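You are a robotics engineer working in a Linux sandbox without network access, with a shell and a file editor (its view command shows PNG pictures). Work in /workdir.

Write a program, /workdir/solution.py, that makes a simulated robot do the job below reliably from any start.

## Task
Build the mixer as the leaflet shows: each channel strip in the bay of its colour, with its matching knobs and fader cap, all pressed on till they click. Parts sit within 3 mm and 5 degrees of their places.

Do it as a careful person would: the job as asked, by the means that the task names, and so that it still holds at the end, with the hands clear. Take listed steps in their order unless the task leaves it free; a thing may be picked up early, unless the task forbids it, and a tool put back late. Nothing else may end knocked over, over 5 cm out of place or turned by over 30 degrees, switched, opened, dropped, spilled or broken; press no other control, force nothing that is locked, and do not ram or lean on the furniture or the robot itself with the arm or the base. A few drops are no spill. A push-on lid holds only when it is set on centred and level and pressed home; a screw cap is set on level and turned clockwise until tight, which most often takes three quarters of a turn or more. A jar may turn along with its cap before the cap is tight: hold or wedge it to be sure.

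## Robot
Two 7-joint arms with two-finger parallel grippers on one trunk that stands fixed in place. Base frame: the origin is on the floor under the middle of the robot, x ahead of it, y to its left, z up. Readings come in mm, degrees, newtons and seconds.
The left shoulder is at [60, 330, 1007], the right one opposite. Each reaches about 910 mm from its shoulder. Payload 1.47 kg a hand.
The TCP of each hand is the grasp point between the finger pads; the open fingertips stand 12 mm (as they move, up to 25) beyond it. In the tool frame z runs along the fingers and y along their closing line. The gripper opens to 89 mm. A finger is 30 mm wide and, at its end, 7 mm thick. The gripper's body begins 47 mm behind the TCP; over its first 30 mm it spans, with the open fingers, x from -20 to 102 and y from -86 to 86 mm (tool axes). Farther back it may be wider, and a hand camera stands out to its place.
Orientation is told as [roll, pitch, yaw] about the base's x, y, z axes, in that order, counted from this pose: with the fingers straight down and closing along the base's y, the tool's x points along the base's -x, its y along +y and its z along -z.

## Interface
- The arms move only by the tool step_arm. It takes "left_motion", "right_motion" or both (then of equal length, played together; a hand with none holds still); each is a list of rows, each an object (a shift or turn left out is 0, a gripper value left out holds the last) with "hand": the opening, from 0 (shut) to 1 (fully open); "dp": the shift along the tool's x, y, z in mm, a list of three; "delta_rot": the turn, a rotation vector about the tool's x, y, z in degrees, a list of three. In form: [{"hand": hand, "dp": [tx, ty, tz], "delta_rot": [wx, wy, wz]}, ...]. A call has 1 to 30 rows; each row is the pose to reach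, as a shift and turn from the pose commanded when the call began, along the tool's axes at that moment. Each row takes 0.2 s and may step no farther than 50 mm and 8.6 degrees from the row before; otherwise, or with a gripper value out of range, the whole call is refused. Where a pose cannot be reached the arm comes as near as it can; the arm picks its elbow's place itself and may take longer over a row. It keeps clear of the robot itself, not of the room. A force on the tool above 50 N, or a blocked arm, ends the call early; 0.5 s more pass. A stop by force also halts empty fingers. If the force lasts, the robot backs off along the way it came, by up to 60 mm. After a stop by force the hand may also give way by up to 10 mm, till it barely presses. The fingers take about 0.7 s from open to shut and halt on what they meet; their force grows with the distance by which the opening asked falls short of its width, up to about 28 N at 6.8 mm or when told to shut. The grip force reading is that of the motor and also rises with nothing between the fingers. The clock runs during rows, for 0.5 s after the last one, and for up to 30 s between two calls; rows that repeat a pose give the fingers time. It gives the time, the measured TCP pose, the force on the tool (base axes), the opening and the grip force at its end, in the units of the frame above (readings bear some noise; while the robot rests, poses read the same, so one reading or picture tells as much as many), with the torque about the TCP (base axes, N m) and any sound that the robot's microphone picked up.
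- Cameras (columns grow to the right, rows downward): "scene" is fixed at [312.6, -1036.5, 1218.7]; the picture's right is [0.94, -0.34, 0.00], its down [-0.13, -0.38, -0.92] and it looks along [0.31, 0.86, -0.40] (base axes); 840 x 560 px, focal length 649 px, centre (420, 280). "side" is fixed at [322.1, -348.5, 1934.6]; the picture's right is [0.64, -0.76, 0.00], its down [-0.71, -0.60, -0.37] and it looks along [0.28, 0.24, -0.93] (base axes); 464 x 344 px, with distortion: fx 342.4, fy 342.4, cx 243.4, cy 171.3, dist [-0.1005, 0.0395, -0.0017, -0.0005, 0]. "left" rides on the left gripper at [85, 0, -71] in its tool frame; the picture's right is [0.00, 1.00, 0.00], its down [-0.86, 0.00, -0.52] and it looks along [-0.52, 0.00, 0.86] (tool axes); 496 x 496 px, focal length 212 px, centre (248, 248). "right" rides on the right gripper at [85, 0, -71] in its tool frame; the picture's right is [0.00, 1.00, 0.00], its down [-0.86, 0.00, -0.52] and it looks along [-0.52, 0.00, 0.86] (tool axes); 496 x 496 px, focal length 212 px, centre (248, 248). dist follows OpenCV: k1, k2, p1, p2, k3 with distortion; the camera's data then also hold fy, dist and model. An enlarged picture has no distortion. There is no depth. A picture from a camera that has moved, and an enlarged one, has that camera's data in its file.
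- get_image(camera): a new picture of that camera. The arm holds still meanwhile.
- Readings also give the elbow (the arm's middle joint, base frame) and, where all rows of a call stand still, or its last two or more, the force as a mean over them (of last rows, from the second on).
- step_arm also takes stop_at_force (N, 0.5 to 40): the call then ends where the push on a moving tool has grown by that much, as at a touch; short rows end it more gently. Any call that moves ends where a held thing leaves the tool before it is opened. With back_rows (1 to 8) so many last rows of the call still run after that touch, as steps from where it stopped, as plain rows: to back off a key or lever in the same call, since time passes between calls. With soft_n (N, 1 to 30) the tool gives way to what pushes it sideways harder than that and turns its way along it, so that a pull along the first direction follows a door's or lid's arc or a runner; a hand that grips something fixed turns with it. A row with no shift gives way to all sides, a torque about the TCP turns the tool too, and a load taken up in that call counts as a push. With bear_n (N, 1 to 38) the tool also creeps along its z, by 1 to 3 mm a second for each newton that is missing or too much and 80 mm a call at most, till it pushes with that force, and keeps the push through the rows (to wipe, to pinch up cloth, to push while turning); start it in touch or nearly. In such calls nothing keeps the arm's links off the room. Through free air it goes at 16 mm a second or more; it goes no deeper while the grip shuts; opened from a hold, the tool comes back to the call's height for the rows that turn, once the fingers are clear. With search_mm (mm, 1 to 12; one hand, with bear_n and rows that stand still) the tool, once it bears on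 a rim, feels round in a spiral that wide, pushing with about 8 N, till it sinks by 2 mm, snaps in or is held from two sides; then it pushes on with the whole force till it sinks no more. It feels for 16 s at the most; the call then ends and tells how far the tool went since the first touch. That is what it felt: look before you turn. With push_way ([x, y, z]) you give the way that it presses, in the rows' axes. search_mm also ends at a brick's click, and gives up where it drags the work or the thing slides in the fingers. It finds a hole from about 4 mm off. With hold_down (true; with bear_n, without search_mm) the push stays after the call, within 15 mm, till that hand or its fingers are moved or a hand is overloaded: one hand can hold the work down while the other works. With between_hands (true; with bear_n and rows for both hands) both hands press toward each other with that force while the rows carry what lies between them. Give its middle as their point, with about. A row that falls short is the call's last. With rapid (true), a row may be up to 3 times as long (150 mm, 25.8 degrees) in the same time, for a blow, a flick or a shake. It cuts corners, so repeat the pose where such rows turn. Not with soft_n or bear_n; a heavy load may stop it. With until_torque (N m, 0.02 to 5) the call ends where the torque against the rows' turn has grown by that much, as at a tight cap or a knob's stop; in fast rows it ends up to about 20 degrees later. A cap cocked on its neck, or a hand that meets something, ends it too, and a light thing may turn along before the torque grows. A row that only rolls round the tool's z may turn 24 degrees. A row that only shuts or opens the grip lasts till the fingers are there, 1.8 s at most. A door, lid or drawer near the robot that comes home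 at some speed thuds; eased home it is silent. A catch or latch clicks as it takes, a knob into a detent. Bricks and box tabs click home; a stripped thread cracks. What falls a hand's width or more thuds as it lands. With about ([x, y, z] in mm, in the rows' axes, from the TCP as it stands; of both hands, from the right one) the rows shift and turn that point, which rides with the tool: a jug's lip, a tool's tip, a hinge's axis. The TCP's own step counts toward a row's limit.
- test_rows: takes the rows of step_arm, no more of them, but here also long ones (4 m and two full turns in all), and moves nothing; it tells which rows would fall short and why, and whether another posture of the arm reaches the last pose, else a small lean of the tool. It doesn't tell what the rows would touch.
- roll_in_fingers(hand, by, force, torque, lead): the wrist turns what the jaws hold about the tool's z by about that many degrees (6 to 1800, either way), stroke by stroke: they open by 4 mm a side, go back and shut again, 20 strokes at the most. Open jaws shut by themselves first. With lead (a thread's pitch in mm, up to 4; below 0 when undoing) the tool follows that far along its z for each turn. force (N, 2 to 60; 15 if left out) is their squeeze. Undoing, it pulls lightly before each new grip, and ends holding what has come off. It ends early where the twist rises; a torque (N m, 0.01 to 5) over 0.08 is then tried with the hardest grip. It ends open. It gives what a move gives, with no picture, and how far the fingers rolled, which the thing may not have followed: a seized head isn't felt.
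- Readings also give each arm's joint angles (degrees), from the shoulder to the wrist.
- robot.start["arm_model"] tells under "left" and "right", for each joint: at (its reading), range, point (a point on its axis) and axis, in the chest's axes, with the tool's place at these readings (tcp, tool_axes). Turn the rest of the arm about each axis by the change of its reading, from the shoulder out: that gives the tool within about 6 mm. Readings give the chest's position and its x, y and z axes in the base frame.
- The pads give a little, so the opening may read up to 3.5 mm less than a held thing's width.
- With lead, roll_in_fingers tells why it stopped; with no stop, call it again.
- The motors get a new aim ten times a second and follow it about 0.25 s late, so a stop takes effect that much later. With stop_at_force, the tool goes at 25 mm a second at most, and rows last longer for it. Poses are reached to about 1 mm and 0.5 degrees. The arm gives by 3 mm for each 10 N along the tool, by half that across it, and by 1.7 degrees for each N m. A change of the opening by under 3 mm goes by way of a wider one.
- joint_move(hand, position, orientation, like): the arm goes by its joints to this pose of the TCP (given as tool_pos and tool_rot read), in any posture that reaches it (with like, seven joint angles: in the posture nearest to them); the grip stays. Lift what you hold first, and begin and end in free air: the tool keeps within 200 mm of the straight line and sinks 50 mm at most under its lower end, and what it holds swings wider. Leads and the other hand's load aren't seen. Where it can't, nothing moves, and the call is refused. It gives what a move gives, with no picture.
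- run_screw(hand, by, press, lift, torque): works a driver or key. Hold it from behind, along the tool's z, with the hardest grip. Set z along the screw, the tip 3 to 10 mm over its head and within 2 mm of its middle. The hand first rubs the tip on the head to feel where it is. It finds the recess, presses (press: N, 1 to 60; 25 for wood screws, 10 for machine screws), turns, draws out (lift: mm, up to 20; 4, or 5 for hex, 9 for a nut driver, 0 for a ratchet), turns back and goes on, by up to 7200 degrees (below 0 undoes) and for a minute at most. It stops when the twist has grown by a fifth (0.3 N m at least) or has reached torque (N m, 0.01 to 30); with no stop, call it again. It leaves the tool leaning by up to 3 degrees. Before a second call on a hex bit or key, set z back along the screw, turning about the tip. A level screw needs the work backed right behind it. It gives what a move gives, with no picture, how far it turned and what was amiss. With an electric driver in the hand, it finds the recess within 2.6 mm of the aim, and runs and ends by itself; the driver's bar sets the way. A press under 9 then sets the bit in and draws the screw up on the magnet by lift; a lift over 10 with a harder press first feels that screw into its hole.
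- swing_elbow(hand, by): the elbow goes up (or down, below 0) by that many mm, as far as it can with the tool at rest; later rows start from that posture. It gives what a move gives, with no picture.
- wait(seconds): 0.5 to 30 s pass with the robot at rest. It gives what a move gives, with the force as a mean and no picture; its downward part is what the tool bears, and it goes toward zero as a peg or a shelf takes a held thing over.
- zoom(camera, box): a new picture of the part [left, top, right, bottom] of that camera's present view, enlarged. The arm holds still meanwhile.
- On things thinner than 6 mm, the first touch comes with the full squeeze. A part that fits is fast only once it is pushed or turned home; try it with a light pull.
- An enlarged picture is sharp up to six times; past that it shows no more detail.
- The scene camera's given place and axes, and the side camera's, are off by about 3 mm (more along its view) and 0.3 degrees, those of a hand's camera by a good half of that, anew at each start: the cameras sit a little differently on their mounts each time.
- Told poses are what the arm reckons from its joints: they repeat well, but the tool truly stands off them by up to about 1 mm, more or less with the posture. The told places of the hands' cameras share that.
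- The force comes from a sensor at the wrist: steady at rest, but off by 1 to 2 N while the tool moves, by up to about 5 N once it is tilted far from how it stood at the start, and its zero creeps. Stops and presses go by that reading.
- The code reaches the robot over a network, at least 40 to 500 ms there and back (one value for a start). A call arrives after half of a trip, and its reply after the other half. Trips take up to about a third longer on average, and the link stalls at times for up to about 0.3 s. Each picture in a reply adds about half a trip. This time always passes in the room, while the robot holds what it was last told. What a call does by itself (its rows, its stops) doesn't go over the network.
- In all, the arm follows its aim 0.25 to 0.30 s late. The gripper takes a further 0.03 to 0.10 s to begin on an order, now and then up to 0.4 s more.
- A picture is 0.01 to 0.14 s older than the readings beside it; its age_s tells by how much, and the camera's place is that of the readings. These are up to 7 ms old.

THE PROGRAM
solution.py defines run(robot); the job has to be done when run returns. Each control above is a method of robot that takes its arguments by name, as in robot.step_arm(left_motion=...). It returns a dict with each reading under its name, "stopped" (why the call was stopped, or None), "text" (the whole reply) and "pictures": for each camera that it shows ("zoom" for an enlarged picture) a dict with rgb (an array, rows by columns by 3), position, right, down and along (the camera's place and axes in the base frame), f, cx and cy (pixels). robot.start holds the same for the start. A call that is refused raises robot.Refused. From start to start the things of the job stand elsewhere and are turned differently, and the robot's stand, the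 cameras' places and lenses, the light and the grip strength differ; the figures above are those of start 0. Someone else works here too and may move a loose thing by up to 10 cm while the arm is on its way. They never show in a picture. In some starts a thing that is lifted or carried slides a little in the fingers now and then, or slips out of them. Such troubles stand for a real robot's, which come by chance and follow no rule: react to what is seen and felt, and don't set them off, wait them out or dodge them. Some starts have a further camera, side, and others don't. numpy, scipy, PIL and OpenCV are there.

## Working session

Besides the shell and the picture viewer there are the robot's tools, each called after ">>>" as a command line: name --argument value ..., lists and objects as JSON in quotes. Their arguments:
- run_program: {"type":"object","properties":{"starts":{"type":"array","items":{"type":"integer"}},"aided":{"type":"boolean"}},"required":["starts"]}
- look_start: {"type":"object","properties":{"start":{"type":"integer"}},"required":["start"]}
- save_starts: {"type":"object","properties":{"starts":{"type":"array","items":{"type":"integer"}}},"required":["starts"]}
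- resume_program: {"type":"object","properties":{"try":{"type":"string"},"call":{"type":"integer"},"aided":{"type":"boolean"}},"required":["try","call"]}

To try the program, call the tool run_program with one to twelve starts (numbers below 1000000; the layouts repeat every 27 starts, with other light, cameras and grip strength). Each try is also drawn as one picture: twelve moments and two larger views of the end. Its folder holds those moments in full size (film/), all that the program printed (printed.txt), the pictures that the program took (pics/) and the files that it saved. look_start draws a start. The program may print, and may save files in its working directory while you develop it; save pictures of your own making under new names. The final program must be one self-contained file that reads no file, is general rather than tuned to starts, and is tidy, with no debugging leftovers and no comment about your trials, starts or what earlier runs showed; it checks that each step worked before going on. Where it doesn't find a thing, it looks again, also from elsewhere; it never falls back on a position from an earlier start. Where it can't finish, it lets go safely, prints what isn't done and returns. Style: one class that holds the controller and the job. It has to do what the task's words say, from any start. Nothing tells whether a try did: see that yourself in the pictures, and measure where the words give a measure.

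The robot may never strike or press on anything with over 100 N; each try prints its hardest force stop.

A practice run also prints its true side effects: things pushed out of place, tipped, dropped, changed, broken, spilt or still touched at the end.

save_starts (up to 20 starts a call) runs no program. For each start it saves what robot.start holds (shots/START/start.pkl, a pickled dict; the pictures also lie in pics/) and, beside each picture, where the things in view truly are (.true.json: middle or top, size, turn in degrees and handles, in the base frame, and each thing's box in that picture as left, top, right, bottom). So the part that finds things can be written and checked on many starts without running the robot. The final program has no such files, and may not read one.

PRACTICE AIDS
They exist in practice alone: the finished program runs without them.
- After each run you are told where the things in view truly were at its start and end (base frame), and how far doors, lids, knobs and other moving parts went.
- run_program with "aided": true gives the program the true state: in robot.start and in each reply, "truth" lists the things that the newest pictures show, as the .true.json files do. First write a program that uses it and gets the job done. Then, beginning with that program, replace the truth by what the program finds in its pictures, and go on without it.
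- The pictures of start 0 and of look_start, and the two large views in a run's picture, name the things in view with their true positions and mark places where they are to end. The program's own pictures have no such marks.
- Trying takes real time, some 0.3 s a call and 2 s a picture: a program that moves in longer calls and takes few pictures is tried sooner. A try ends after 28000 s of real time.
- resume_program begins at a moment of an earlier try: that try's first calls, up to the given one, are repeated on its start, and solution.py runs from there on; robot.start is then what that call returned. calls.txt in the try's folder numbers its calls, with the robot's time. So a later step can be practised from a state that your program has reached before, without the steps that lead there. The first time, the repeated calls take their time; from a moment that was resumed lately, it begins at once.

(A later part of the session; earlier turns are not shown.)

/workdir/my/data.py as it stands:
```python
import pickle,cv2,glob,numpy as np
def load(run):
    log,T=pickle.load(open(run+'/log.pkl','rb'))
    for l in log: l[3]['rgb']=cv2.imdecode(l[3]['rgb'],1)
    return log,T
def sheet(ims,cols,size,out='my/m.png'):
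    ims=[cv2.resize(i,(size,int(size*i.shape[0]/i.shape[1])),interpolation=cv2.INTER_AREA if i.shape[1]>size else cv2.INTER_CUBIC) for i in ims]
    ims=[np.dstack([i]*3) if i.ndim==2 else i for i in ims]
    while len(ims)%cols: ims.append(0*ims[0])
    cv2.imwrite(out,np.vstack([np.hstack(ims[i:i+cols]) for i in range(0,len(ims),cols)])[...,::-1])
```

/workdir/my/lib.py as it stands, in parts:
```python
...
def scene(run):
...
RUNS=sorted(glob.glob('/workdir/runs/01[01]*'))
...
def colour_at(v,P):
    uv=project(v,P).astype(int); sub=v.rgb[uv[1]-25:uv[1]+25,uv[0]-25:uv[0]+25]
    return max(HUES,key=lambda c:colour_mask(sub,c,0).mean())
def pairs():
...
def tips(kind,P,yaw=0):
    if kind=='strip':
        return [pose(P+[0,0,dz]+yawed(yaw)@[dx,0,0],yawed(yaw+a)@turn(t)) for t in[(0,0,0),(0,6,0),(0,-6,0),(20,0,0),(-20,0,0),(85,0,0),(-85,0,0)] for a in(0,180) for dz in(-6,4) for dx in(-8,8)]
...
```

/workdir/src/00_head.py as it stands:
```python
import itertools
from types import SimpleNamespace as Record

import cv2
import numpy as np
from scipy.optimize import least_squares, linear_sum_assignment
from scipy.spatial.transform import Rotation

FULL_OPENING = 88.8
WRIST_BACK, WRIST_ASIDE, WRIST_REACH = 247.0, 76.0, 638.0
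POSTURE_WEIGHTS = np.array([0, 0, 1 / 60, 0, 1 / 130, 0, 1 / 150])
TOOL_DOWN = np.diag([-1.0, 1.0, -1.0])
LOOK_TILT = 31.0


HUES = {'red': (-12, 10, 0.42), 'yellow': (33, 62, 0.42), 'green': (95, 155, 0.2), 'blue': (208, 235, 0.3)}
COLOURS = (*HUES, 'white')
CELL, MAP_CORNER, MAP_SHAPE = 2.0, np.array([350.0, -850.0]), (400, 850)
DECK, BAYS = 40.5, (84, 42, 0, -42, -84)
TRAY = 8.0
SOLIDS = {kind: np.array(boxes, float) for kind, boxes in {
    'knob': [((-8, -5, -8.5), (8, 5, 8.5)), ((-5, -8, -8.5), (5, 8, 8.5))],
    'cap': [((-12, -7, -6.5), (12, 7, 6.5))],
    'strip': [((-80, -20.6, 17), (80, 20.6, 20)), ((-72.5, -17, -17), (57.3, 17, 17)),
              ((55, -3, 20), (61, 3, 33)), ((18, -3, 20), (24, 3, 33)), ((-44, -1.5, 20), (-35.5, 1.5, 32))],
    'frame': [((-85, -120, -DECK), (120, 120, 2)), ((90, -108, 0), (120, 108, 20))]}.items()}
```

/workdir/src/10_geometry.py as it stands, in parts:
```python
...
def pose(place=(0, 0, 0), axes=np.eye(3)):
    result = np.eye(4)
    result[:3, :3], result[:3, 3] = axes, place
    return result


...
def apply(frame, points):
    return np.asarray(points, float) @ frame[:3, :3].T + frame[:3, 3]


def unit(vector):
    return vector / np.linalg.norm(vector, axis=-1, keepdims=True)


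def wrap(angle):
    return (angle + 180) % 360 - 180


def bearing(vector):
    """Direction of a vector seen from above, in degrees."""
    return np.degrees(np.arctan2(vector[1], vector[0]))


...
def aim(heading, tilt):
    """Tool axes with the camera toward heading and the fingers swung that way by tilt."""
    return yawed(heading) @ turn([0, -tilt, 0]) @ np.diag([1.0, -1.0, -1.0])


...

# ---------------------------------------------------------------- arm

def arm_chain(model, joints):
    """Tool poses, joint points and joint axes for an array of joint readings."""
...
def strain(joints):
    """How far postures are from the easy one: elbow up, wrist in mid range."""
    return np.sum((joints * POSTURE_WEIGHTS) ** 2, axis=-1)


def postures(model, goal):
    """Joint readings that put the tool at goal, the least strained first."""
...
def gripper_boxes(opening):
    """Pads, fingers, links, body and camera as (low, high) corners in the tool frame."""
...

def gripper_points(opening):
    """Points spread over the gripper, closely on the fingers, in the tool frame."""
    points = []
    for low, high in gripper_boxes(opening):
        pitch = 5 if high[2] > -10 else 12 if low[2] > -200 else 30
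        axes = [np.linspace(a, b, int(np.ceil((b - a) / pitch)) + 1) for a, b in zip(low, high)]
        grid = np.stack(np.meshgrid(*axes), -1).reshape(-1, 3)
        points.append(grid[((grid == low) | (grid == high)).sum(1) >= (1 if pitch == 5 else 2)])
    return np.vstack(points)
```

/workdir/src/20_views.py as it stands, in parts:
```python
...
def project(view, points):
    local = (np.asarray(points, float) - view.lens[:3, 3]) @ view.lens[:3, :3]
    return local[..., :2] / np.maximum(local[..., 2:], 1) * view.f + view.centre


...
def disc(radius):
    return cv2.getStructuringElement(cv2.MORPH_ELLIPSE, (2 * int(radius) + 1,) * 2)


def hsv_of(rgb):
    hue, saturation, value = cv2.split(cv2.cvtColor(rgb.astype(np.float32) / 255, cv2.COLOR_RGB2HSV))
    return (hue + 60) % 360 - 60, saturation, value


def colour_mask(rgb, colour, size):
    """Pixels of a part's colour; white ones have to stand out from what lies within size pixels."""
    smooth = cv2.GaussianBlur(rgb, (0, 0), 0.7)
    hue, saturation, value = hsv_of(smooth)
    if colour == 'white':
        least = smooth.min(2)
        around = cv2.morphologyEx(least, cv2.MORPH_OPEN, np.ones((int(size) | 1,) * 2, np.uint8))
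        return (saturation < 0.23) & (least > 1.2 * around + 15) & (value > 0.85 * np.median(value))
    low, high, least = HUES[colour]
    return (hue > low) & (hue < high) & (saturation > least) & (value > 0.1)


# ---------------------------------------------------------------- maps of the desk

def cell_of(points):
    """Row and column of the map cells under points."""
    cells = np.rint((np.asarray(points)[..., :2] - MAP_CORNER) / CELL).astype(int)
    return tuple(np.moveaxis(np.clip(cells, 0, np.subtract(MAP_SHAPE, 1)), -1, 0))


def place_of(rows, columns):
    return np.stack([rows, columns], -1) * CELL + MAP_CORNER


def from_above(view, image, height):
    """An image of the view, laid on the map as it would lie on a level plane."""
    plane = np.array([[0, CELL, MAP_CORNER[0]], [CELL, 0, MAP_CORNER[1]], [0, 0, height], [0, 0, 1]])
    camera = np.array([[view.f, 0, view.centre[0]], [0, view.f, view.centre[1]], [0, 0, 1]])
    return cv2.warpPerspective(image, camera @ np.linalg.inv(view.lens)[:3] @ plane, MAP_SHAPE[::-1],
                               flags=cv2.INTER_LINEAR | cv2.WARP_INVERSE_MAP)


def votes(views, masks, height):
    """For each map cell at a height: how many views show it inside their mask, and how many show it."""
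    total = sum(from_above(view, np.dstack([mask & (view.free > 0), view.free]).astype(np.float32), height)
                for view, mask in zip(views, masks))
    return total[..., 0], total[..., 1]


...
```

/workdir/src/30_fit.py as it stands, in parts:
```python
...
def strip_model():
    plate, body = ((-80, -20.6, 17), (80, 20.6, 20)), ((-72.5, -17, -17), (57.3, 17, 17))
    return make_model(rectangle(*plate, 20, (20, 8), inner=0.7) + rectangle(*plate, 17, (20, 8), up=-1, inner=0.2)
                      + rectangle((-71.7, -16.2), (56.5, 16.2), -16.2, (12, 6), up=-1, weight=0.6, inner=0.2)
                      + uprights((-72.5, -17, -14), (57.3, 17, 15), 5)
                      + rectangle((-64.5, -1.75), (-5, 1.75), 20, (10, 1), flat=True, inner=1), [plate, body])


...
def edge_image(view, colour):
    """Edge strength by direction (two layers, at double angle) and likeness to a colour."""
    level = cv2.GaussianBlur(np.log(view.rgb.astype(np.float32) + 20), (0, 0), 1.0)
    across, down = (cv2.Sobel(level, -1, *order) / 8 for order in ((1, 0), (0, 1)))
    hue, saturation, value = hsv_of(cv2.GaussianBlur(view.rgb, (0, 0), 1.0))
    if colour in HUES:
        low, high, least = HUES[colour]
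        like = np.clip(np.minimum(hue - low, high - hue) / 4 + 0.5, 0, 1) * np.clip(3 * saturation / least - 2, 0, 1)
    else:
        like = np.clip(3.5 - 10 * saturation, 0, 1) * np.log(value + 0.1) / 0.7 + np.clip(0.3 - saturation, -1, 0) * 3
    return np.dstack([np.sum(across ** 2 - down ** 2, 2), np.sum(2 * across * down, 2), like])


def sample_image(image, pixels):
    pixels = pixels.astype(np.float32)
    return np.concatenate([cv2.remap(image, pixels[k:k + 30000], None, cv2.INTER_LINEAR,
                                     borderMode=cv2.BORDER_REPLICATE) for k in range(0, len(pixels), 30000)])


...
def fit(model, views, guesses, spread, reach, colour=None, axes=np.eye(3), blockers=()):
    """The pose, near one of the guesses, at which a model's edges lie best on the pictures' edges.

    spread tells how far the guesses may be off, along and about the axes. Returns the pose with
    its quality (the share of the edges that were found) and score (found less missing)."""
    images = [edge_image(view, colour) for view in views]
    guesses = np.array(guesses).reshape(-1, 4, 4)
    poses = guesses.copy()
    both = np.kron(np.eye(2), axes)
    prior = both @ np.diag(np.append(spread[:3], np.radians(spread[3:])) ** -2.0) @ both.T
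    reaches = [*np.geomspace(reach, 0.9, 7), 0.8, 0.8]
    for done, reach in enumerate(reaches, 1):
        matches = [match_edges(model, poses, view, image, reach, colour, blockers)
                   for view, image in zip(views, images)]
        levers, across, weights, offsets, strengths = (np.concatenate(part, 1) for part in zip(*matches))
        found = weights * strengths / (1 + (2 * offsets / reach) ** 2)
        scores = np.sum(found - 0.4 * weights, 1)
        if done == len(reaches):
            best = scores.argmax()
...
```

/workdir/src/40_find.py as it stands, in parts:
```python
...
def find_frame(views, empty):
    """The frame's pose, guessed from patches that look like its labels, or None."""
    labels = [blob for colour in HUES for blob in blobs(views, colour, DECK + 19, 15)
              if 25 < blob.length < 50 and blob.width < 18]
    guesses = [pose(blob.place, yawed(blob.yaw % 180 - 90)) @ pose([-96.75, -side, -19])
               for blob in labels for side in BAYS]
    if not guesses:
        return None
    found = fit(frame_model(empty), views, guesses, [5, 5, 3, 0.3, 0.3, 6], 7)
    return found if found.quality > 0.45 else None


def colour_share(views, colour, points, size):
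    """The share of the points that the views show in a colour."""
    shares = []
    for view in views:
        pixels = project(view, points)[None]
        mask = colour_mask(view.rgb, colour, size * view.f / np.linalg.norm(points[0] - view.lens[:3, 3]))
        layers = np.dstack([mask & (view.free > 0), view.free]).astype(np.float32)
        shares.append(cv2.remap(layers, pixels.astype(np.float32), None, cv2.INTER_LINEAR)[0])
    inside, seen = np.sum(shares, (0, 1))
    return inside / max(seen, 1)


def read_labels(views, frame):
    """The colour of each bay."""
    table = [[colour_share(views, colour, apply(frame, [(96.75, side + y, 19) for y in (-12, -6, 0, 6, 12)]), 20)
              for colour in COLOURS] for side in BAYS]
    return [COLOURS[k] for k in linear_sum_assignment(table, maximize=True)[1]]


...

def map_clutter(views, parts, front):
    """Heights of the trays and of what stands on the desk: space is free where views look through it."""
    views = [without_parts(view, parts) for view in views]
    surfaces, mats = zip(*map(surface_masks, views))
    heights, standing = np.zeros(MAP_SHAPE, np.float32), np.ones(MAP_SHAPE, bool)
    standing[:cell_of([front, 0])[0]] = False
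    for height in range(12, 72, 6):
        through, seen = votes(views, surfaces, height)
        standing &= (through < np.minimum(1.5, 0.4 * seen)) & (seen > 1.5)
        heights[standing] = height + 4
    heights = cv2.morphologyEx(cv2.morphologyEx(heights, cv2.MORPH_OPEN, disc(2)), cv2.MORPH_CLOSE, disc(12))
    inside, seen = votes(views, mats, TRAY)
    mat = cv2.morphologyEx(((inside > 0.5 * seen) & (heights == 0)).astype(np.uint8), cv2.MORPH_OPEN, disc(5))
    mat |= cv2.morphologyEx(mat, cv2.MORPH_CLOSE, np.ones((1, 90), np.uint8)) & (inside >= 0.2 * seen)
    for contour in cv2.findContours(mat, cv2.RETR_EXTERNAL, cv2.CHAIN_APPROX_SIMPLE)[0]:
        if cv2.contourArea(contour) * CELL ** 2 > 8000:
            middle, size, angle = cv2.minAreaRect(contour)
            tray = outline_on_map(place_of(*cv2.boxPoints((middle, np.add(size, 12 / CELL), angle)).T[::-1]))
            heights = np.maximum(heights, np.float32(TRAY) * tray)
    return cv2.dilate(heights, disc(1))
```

View /workdir/my/m.png

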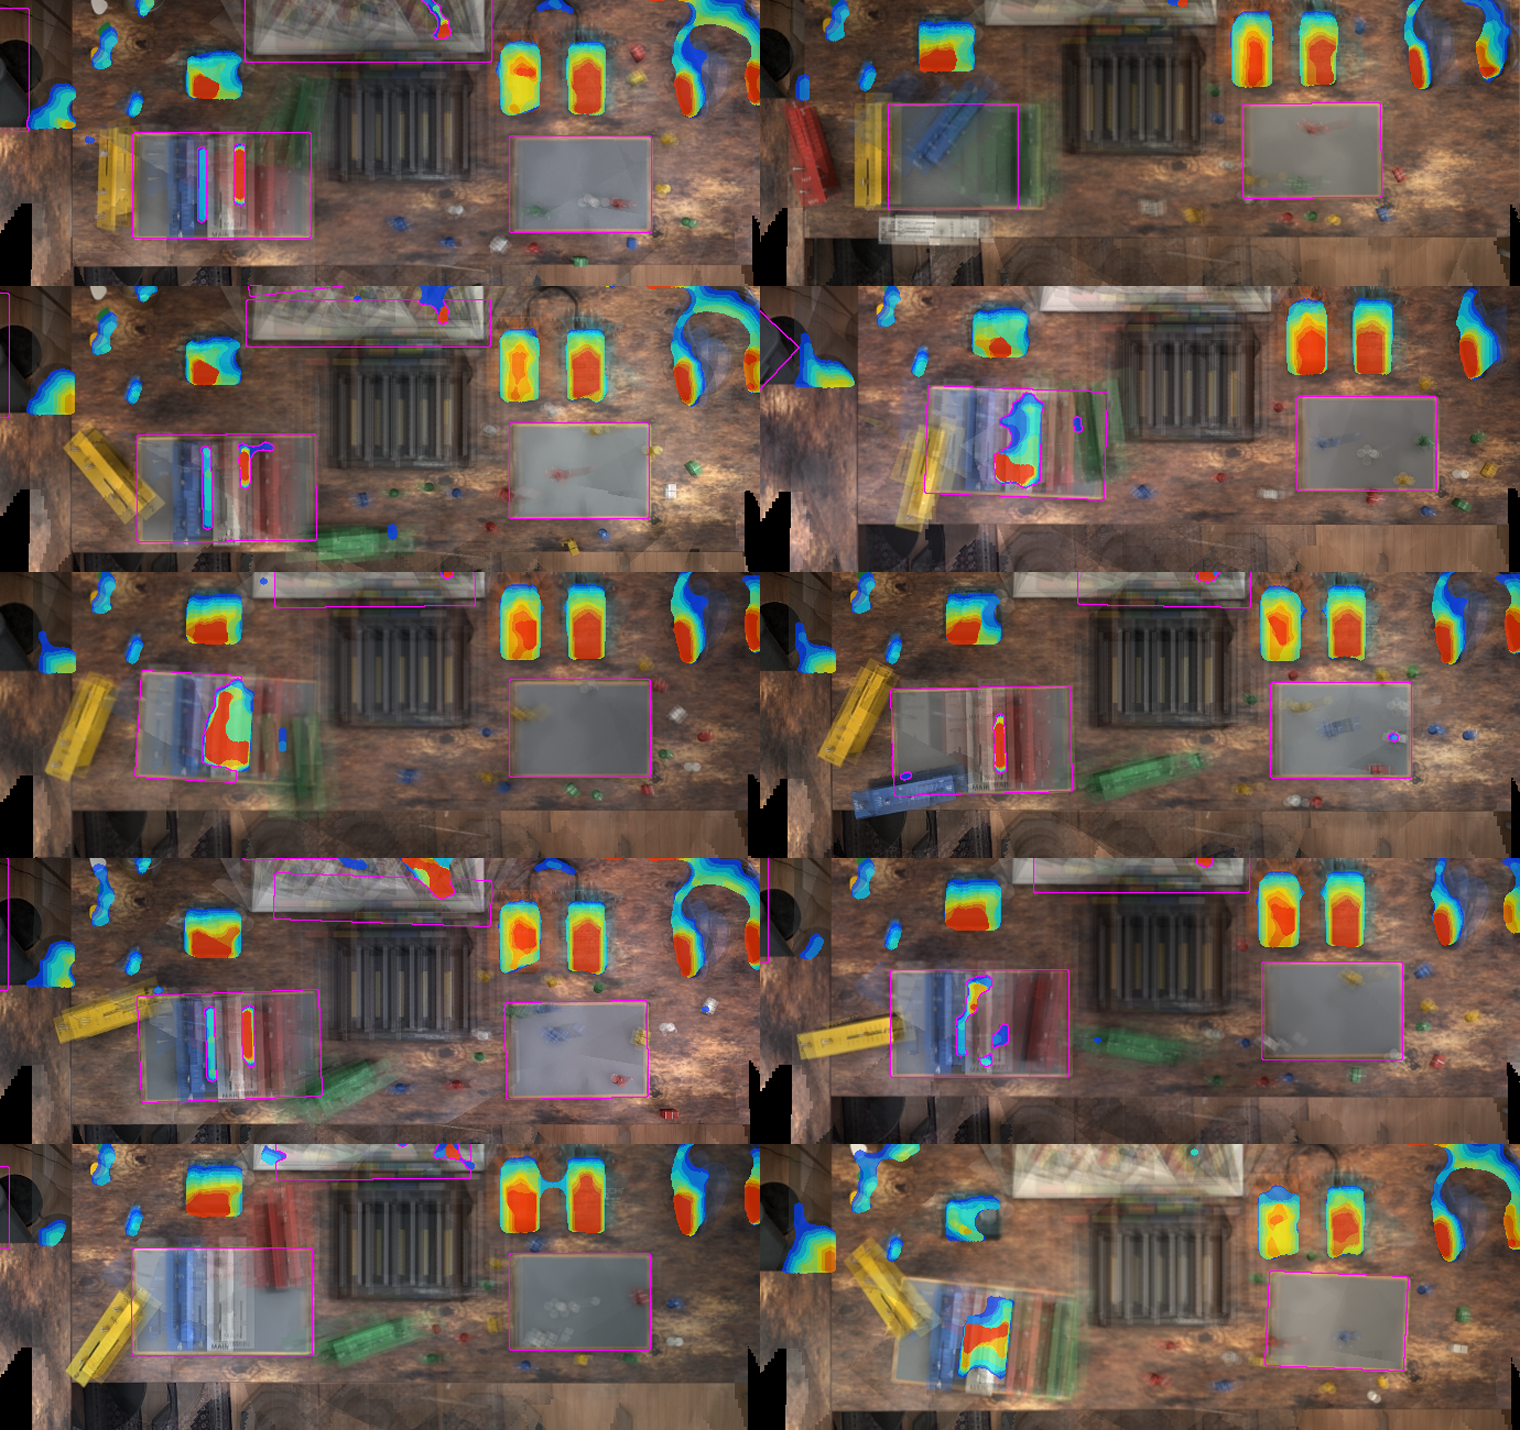

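```bash
cd /workdir && python3 - <<'EOF'
s=open('src/20_views.py').read()
a=s.index('def colour_mask'); b=s.index('# ---------------------------------------------------------------- maps')
s=s[:a]+'''def likeness(view, colour):
    """How much each pixel looks like a part's colour, from 0 to 1."""
    smooth = cv2.GaussianBlur(view.rgb, (0, 0), 0.8)
    hue, saturation, value = hsv_of(smooth)
    if colour not in HUES:
        brightness = np.log((smooth.min(2) / 255 + 0.02) / np.median(value[view.free > 0]))
        return np.clip((brightness + 0.5) / 1.5, 0, 1) * np.clip((0.33 - saturation) / 0.12, 0, 1)
    low, high, least = HUES[colour]
    return np.clip(np.minimum(hue - low, high - hue) / 4 + 0.5, 0, 1) * np.clip(3 * saturation / least - 2, 0, 1)


'''+s[b:]
a=s.index('def votes')
s=s[:a]+'''def votes(views, images, height):
    """For each map cell at a height: the sum of the views' images there, and how many views show it."""
    total = sum(from_above(view, np.dstack([image * view.free, view.free]).astype(np.float32), height)
                for view, image in zip(views, images))
    return total[..., 0], total[..., 1]


def blobs(views, colour, height, widths, lengths):
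    """Patches of a colour and size at a height, with how clearly each stands out from around it."""
    total, seen = votes(views, [likeness(view, colour) for view in views], height)
    share = cv2.GaussianBlur(total / np.maximum(seen, 1.5), (0, 0), widths[0] / 6 / CELL)
    found = []
    for level in np.arange(0.2, 0.9, 0.05):
        count, labels, stats, _ = cv2.connectedComponentsWithStats((share > level).astype(np.uint8))
        for label in np.flatnonzero(stats[:, cv2.CC_STAT_AREA] * CELL ** 2 > 0.7 * widths[0] * lengths[0])[1:]:
            left, top, columns, rows, area = stats[label]
            places = place_of(*np.nonzero(labels[top:top + rows, left:left + columns] == label))
            spread, axes = np.linalg.eigh(np.cov(places.T))
            width, length = np.sqrt(12 * np.abs(spread))
            if not (widths[0] < width < widths[1] and lengths[0] < length < lengths[1]
                    and area * CELL ** 2 > 0.75 * width * length):
                continue
            place = np.append(places.mean(0) + np.array([top, left]) * CELL, height)
            same = [blob for blob in found if np.linalg.norm(blob.place - place) < lengths[1] / 3]
            if same:
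                same[0].clarity += 1
            else:
                found.append(Record(colour=colour, place=place, yaw=bearing(axes[:, 1]), clarity=1))
    return found
'''
open('src/20_views.py','w').write(s)
s=open('src/30_fit.py').read()
a=s.index("    hue, saturation, value = hsv_of(cv2.GaussianBlur(view.rgb, (0, 0), 1.0))"); b=s.index("def sample_image")
s=s[:a]+'''    return np.dstack([np.sum(across ** 2 - down ** 2, 2), np.sum(2 * across * down, 2),
                      likeness(view, colour)]).astype(np.float32)


'''+s[b:]
s=s.replace("reaches = [*np.geomspace(reach, 0.9, 7), 0.8, 0.8]","""pixel = np.median([np.linalg.norm(view.lens[:3, 3] - poses[0, :3, 3]) / view.f for view in views])
    reaches = np.maximum([*np.geomspace(reach, 0.9, 7), 0.8, 0.8], 2 * pixel)""")
open('src/30_fit.py','w').write(s)
s=open('src/40_find.py').read()
s=s.replace("""blobs(views, colour, DECK + 19, 15)
              if 25 < blob.length < 50 and blob.width < 18]""","blobs(views, colour, DECK + 19, (5, 16), (28, 46))]")
a=s.index('def colour_share'); b=s.index('def read_labels')
s=s[:a]+'''def colour_share(views, colour, points):
    """How much the points look like a colour in the views, on average."""
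    total, seen = np.sum([cv2.remap(np.dstack([likeness(view, colour) * view.free, view.free]).astype(np.float32),
                                    project(view, points)[None].astype(np.float32), None, cv2.INTER_LINEAR)[0]
                          for view in views], (0, 1))
    return total / max(seen, 1)


'''+s[b:]
s=s.replace("for y in (-12, -6, 0, 6, 12)]), 20)","for y in (-12, -6, 0, 6, 12)]))")
s=s.replace("""    heights = cv2.morphologyEx(cv2.morphologyEx(heights, cv2.MORPH_OPEN, disc(2)), cv2.MORPH_CLOSE, disc(12))
""","""    heights = cv2.morphologyEx(heights, cv2.MORPH_OPEN, disc(2))
    shaded = cv2.dilate(stamped(np.zeros_like(heights), parts), disc(24 / CELL)) > 0
    count, labels = cv2.connectedComponents((heights > 0).astype(np.uint8))
    for label in range(1, count):
        if shaded[labels == label].mean() > 0.8:
            heights[labels == label] = 0
    heights = cv2.morphologyEx(heights, cv2.MORPH_CLOSE, disc(10))
""")
s=s.replace("def map_clutter",'''def stamped(heights, parts):
    """A height map with parts set into it."""
    heights = heights.copy()
    for part in parts:
        points = apply(part.pose, solid_points(part.kind, 1.4))
        np.maximum.at(heights, cell_of(points), points[:, 2].astype(np.float32))
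    return heights


def map_clutter''')
open('src/40_find.py','w').write(s)
s=open('src/10_geometry.py').read()
a=s.index('def gripper_points')
s=s[:a]+'''@functools.cache
def gripper_points(opening):
    """Points spread over the gripper, closely on the fingers, in the tool frame."""
    return np.vstack([box_points(low, high, 5 if high[2] > -10 else 14 if low[2] > -200 else 40)
                      for low, high in gripper_boxes(opening)])


@functools.cache
def solid_points(kind, pitch):
    return np.vstack([box_points(low, high, pitch) for low, high in SOLIDS[kind]])
'''
s=s.replace('''

# ---------------------------------------------------------------- arm''','''

def box_points(low, high, pitch):
    """A grid of points on the faces of a box."""
    axes = [np.linspace(a, b, int(np.ceil((b - a) / pitch)) + 1) for a, b in zip(low, high)]
    grid = np.stack(np.meshgrid(*axes), -1).reshape(-1, 3)
    return grid[np.any((grid == low) | (grid == high), 1)]


# ---------------------------------------------------------------- arm''')
open('src/10_geometry.py','w').write(s)
s=open('src/00_head.py').read().replace('import itertools','import functools\nimport itertools'); open('src/00_head.py','w').write(s)
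s=open('my/lib.py').read().replace("colour_mask(sub,c,0).mean()","likeness(Record(rgb=sub),c).mean()"); open('my/lib.py','w').write(s)
EOF
cat > my/t2.py <<'EOF'
from lib import *
for r in RUNS:
    V,T=scene(r); S=[v for v in V if v.tag=='survey']; t=time.time()
    f=find_frame(S,[True]*5); F=f.pose; print(r[-9:],round(f.quality,2),end=' ')
    ok=lambda b:F[0,3]-250<b.place[0]<F[0,3]+150
    for c in COLOURS:
        big=sorted(filter(ok,blobs(S,c,38,(25,65),(115,190))),key=lambda b:-b.clarity)
        q=[(b.clarity,round(fit(strip_model(),S[:5]+S[-1:],tips('strip',b.place-[0,0,14],b.yaw),[15,15,10,15,15,15],14,c).quality,2)) for b in big]
        print(c[0],*['%d:%.2f'%x for x in q],end=' | ')
    print()
    for c in COLOURS:
        sm=sorted([b for b in blobs(S,c,14,(7,26),(9,36)) if ok(b) and b.place[1]<130],key=lambda b:-b.clarity)
        tr=[min(np.linalg.norm(b.place[:2]-t['centre'][:2]) for t in T) for b in sm]
        print('   ',c[0],*[str(b.clarity)+('' if d<5 or c=='white' else '?') for b,d in zip(sm,tr)],end='')
    print('  ',round(time.time()-t,1))
EOF
python3 my/t2.py
```

```text
0_start19 0.87 r 14:0.74 | y 14:0.71 | g 12:0.69 | b 14:0.80 5:0.00 | w 9:0.82 4:0.33 3:0.43 | 
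    r 17 14 14 3? 1?    y 14 14? 14? 1? 1? 1? 1? 1? 1?    g 15? 14 11 2?    b 23 14 14? 1? 1?    w 11 9 5 2 1 1 1   5.8
_start113 0.77 r 11:0.74 | y 14:0.75 | g 10:0.71 | b 14:0.76 7:0.00 | w 10:0.83 5:0.27 | 
    r 17 14 13 1?    y 14 14 13 1?    g 16 14 14 2? 2? 1? 1? 1? 1?    b 15? 14 14 5?    w 12 11 5 2 1 1 1 1   5.2
_start129 0.81 r 12:0.80 | y 14:0.83 | g 9:0.75 | b 12:0.80 6:0.00 | w 12:0.86 2:0.41 | 
    r 16 14 14 1? 1?    y 14 14 14 2? 2? 2? 2? 1? 1?    g 15 14 12 2? 1? 1?    b 14 10 9?    w 10 10 3 1   4.7
1_start22 0.86 r 11:0.75 | y 14:0.85 | g 14:0.78 | b 14:0.79 6:0.00 | w 9:0.80 3:0.26 2:0.33 2:0.39 | 
    r 14 14 12 1?    y 14 13 13 2? 1?    g 14 14 14? 2? 1? 1? 1?    b 20 14 14 5?    w 12 12 9 2 2 1   6.1
1_start28 0.85 r 10:0.68 | y 14:0.79 | g 10:0.75 | b 14:0.76 5:0.00 | w 7:0.76 1:0.19 | 
    r 15 14 13 1?    y 14 14? 14? 1? 1?    g 18? 14? 14 2? 1?    b 15 14? 13 1?    w 11 10 4 1 1 1   5.3
1_start35 0.82 r 12:0.71 | y 11:0.82 | g 10:0.68 | b 14:0.74 5:0.00 | w 12:0.77 5:0.27 | 
    r 15 14 14 2? 1?    y 14 14 14 1?    g 24 14 14 2? 1?    b 20 14 14 1?    w 12 11 5 2 1 1 1 1 1 1   4.9
1_start50 0.85 r 10:0.76 | y 14:0.84 | g 14:0.78 | b 14:0.89 6:0.00 | w 7:0.85 3:0.44 1:0.29 | 
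    r 15 14 13 2?    y 14 14 14 1? 1?    g 14 11 11 2?    b 15 14? 14 3? 2?    w 12 6 4 1 1 1 1 1   5.3
1_start57 0.88 r 10:0.75 | y 14:0.84 | g 13:0.70 | b 14:0.76 5:0.00 | w 9:0.83 1:0.25 | 
    r 13 12 10 2? 2? 1? 1? 1? 1?    y 14 14 12    g 15 14 14 2? 1? 1?    b 15 14 12 1? 1?    w 13 13 10 1 1 1 1 1 1 1 1 1 1 1   5.2
1_start65 0.83 r 9:0.73 | y 14:0.86 | g 14:0.81 | b 14:0.78 7:0.00 | w 7:0.83 2:0.26 | 
    r 17? 13 13 2?    y 14? 14? 14 1? 1?    g 21 14 14 1? 1?    b 16 14 14 3? 1?    w 9 6 4 1   4.8
11_start7 0.86 r 10:0.76 | y 14:0.82 | g 14:0.81 | b 14:0.79 7:0.00 | w 8:0.85 2:0.43 | 
    r 13 12 11 2?    y 14 14 14 1? 1? 1?    g 14 12 11 2? 1?    b 21 14 14 2? 2? 2?    w 11 6 5 2 1 1 1 1 1 1 1 1 1 1 1 1   4.9
1_start80 0.69 r 14:0.65 | y 13:0.81 | g 12:0.59 | b 14:0.73 5:0.00 | w 10:0.75 | 
    r 19 14 13    y 14 14 14 2? 2? 1? 1? 1? 1?    g 13? 13 13 1?    b 18 12 12 2?    w 10 8 8 2 1 1 1   4.7
1_start85 0.86 r 13:0.77 | y 8:0.79 | g 9:0.79 | b 14:0.83 4:0.00 | w 9:0.85 | 
    r 16 14 11 1?    y 14 14 12 2? 2? 1? 1? 1? 1? 1?    g 14 14 13 3? 2? 1? 1? 1?    b 14 13 12 1?    w 11 9 9 1 1 1   4.7
1_start94 0.82 r 9:0.64 | y 14:0.79 | g 14:0.77 | b 14:0.70 6:0.00 | w 10:0.72 1:0.22 | 
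    r 17 14? 12    y 14? 14 14    g 18 14 13 4? 2? 2? 1?    b 14? 14 14? 4?    w 11 5 5 1 1 1 1 1 1 1   5.8
```

```bash
cd /workdir
cat >> my/lib.py <<'EOF'
def arm_of(hand,s=None):
    s=s or pickle.load(open('/workdir/shots/0/start.pkl','rb')); told=s['arm_model'][hand]
    chest = pose(np.array(s['chest position'])-[0,0,760], np.array(s['chest axes']).T)
    tool=pose(np.array(s[hand+'_tool_pos'])-[0,0,760],Rotation.from_euler('xyz',s[hand+'_tool_rot'],degrees=True).as_matrix()@TOOL_DOWN)
    return Record(joints=np.array(told['at']), limits=np.array(told['range']), tool=tool,points=apply(chest, told['point']), axes=unit(np.array(told['axis'])) @ chest[:3, :3].T)
EOF
cat > my/t2.py <<'EOF'
from lib import *
A=arm_of('right'); print(A.limits.T, A.points[0]); rng=np.random.default_rng(0); R=[]
for i in range(1500):
    t=rng.choice([-30,-15,0,15,30,38,45,52,60]); P=np.array([rng.uniform(480,920),rng.uniform(-650,250),rng.uniform(25,110)]); h=rng.uniform(-180,180)
    T=pose(P,aim(h,t)); arm=T[:3,3]-247*T[:3,2]-A.points[0]; al=arm@T[:3,2]; d=np.hypot(al,np.linalg.norm(arm-al*T[:3,2])-76)
    if d>670: continue
    q=postures(A,T); tw=wrap(h-bearing(arm))
    if len(q): pts=arm_chain(A,q[:1])[1][0]; R.append([1,d,tw,t,strain(q[0]),pts[3:,2].min(),*q[0]])
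    else: R.append([0,d,tw,t]+[np.nan]*9)
R=np.array(R); pickle.dump(R,open('my/reach.pkl','wb'))
for lo,hi in[(0,250),(250,300),(300,400),(400,550),(550,600),(600,625),(625,638),(638,645),(645,670)]:
    m=(R[:,1]>lo)&(R[:,1]<=hi); print(lo,hi,*['%d/%d'%(R[k,0].sum(),k.sum()) for a,b in[(0,60),(60,100),(100,120),(120,140),(140,160),(160,180)] for k in[m&(abs(R[:,2])>a)&(abs(R[:,2])<=b)]])
ok=(R[:,0]>0)&(abs(R[:,2])<140)&(R[:,1]<638)
for t in np.unique(R[:,3]):
    k=ok&(R[:,3]==t); print(t,'minz',R[k,5].min().round(),'q',R[k,6:].min(0).round(),R[k,6:].max(0).round())
print(R[(R[:,0]==0)&(abs(R[:,2])<140)&(R[:,1]<638)][:20,1:4])
EOF
python3 my/t2.py
```

```text
[[-175. -116. -175.   -3. -175.  -95. -175.]
 [ 175.  118.  175.  181.  175.  178.  175.]] [  60.  -330.1  246.8]
0 250 4/4 0/0 0/0 0/0 0/0 0/0
250 300 15/15 2/2 0/0 0/0 3/3 1/1
300 400 44/44 30/30 3/3 0/0 5/5 3/3
400 550 127/127 92/92 49/49 39/39 25/25 12/23
550 600 54/54 38/38 24/24 24/24 12/12 17/20
600 625 28/28 22/22 5/5 14/14 8/8 5/6
625 638 15/15 10/10 7/7 5/5 5/5 2/2
638 645 10/10 5/5 1/1 2/2 4/4 0/2
645 670 2/37 4/20 5/11 2/8 1/8 2/11
-30.0 minz 155.0 q [ -37.    4.   -2.   45.  -56.   22. -123.] [ 58.  64.   2. 136.  55.  96. 114.]
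-15.0 minz 170.0 q [ -34.    7.   -5.   45.  -29.   31. -129.] [ 51.  61.   6. 135.  27.  86. 124.]
0.0 minz 175.0 q [ -37.    5.   -8.   47.   -6.   35. -129.] [ 49.  63.   8. 133.   6.  74. 135.]
15.0 minz 170.0 q [ -43.    2.  -10.   48.  -24.   16. -138.] [ 53.  63.  10. 144.  17.  86. 136.]
30.0 minz 155.0 q [ -48.    3.  -45.   45.  -77.  -10. -143.] [ 60.  70.  25. 154.  62.  91. 142.]
38.0 minz 145.0 q [ -51.    8.  -46.   43.  -64.  -43. -138.] [ 68.  70.  45. 154. 108. 100. 139.]
45.0 minz 133.0 q [ -64.   20.  -40.   43. -115.  -65. -142.] [ 71.  72.  49. 148. 110.  99. 142.]
52.0 minz 118.0 q [ -51.   10.  -26.   43. -117.  -84. -148.] [ 72.  75.  31. 166. 117.  89. 145.]
60.0 minz 83.0 q [ -49.   27.  -39.   42. -110.  -85. -144.] [ 62.  81.  54. 161. 107. 103. 140.]
[]
```

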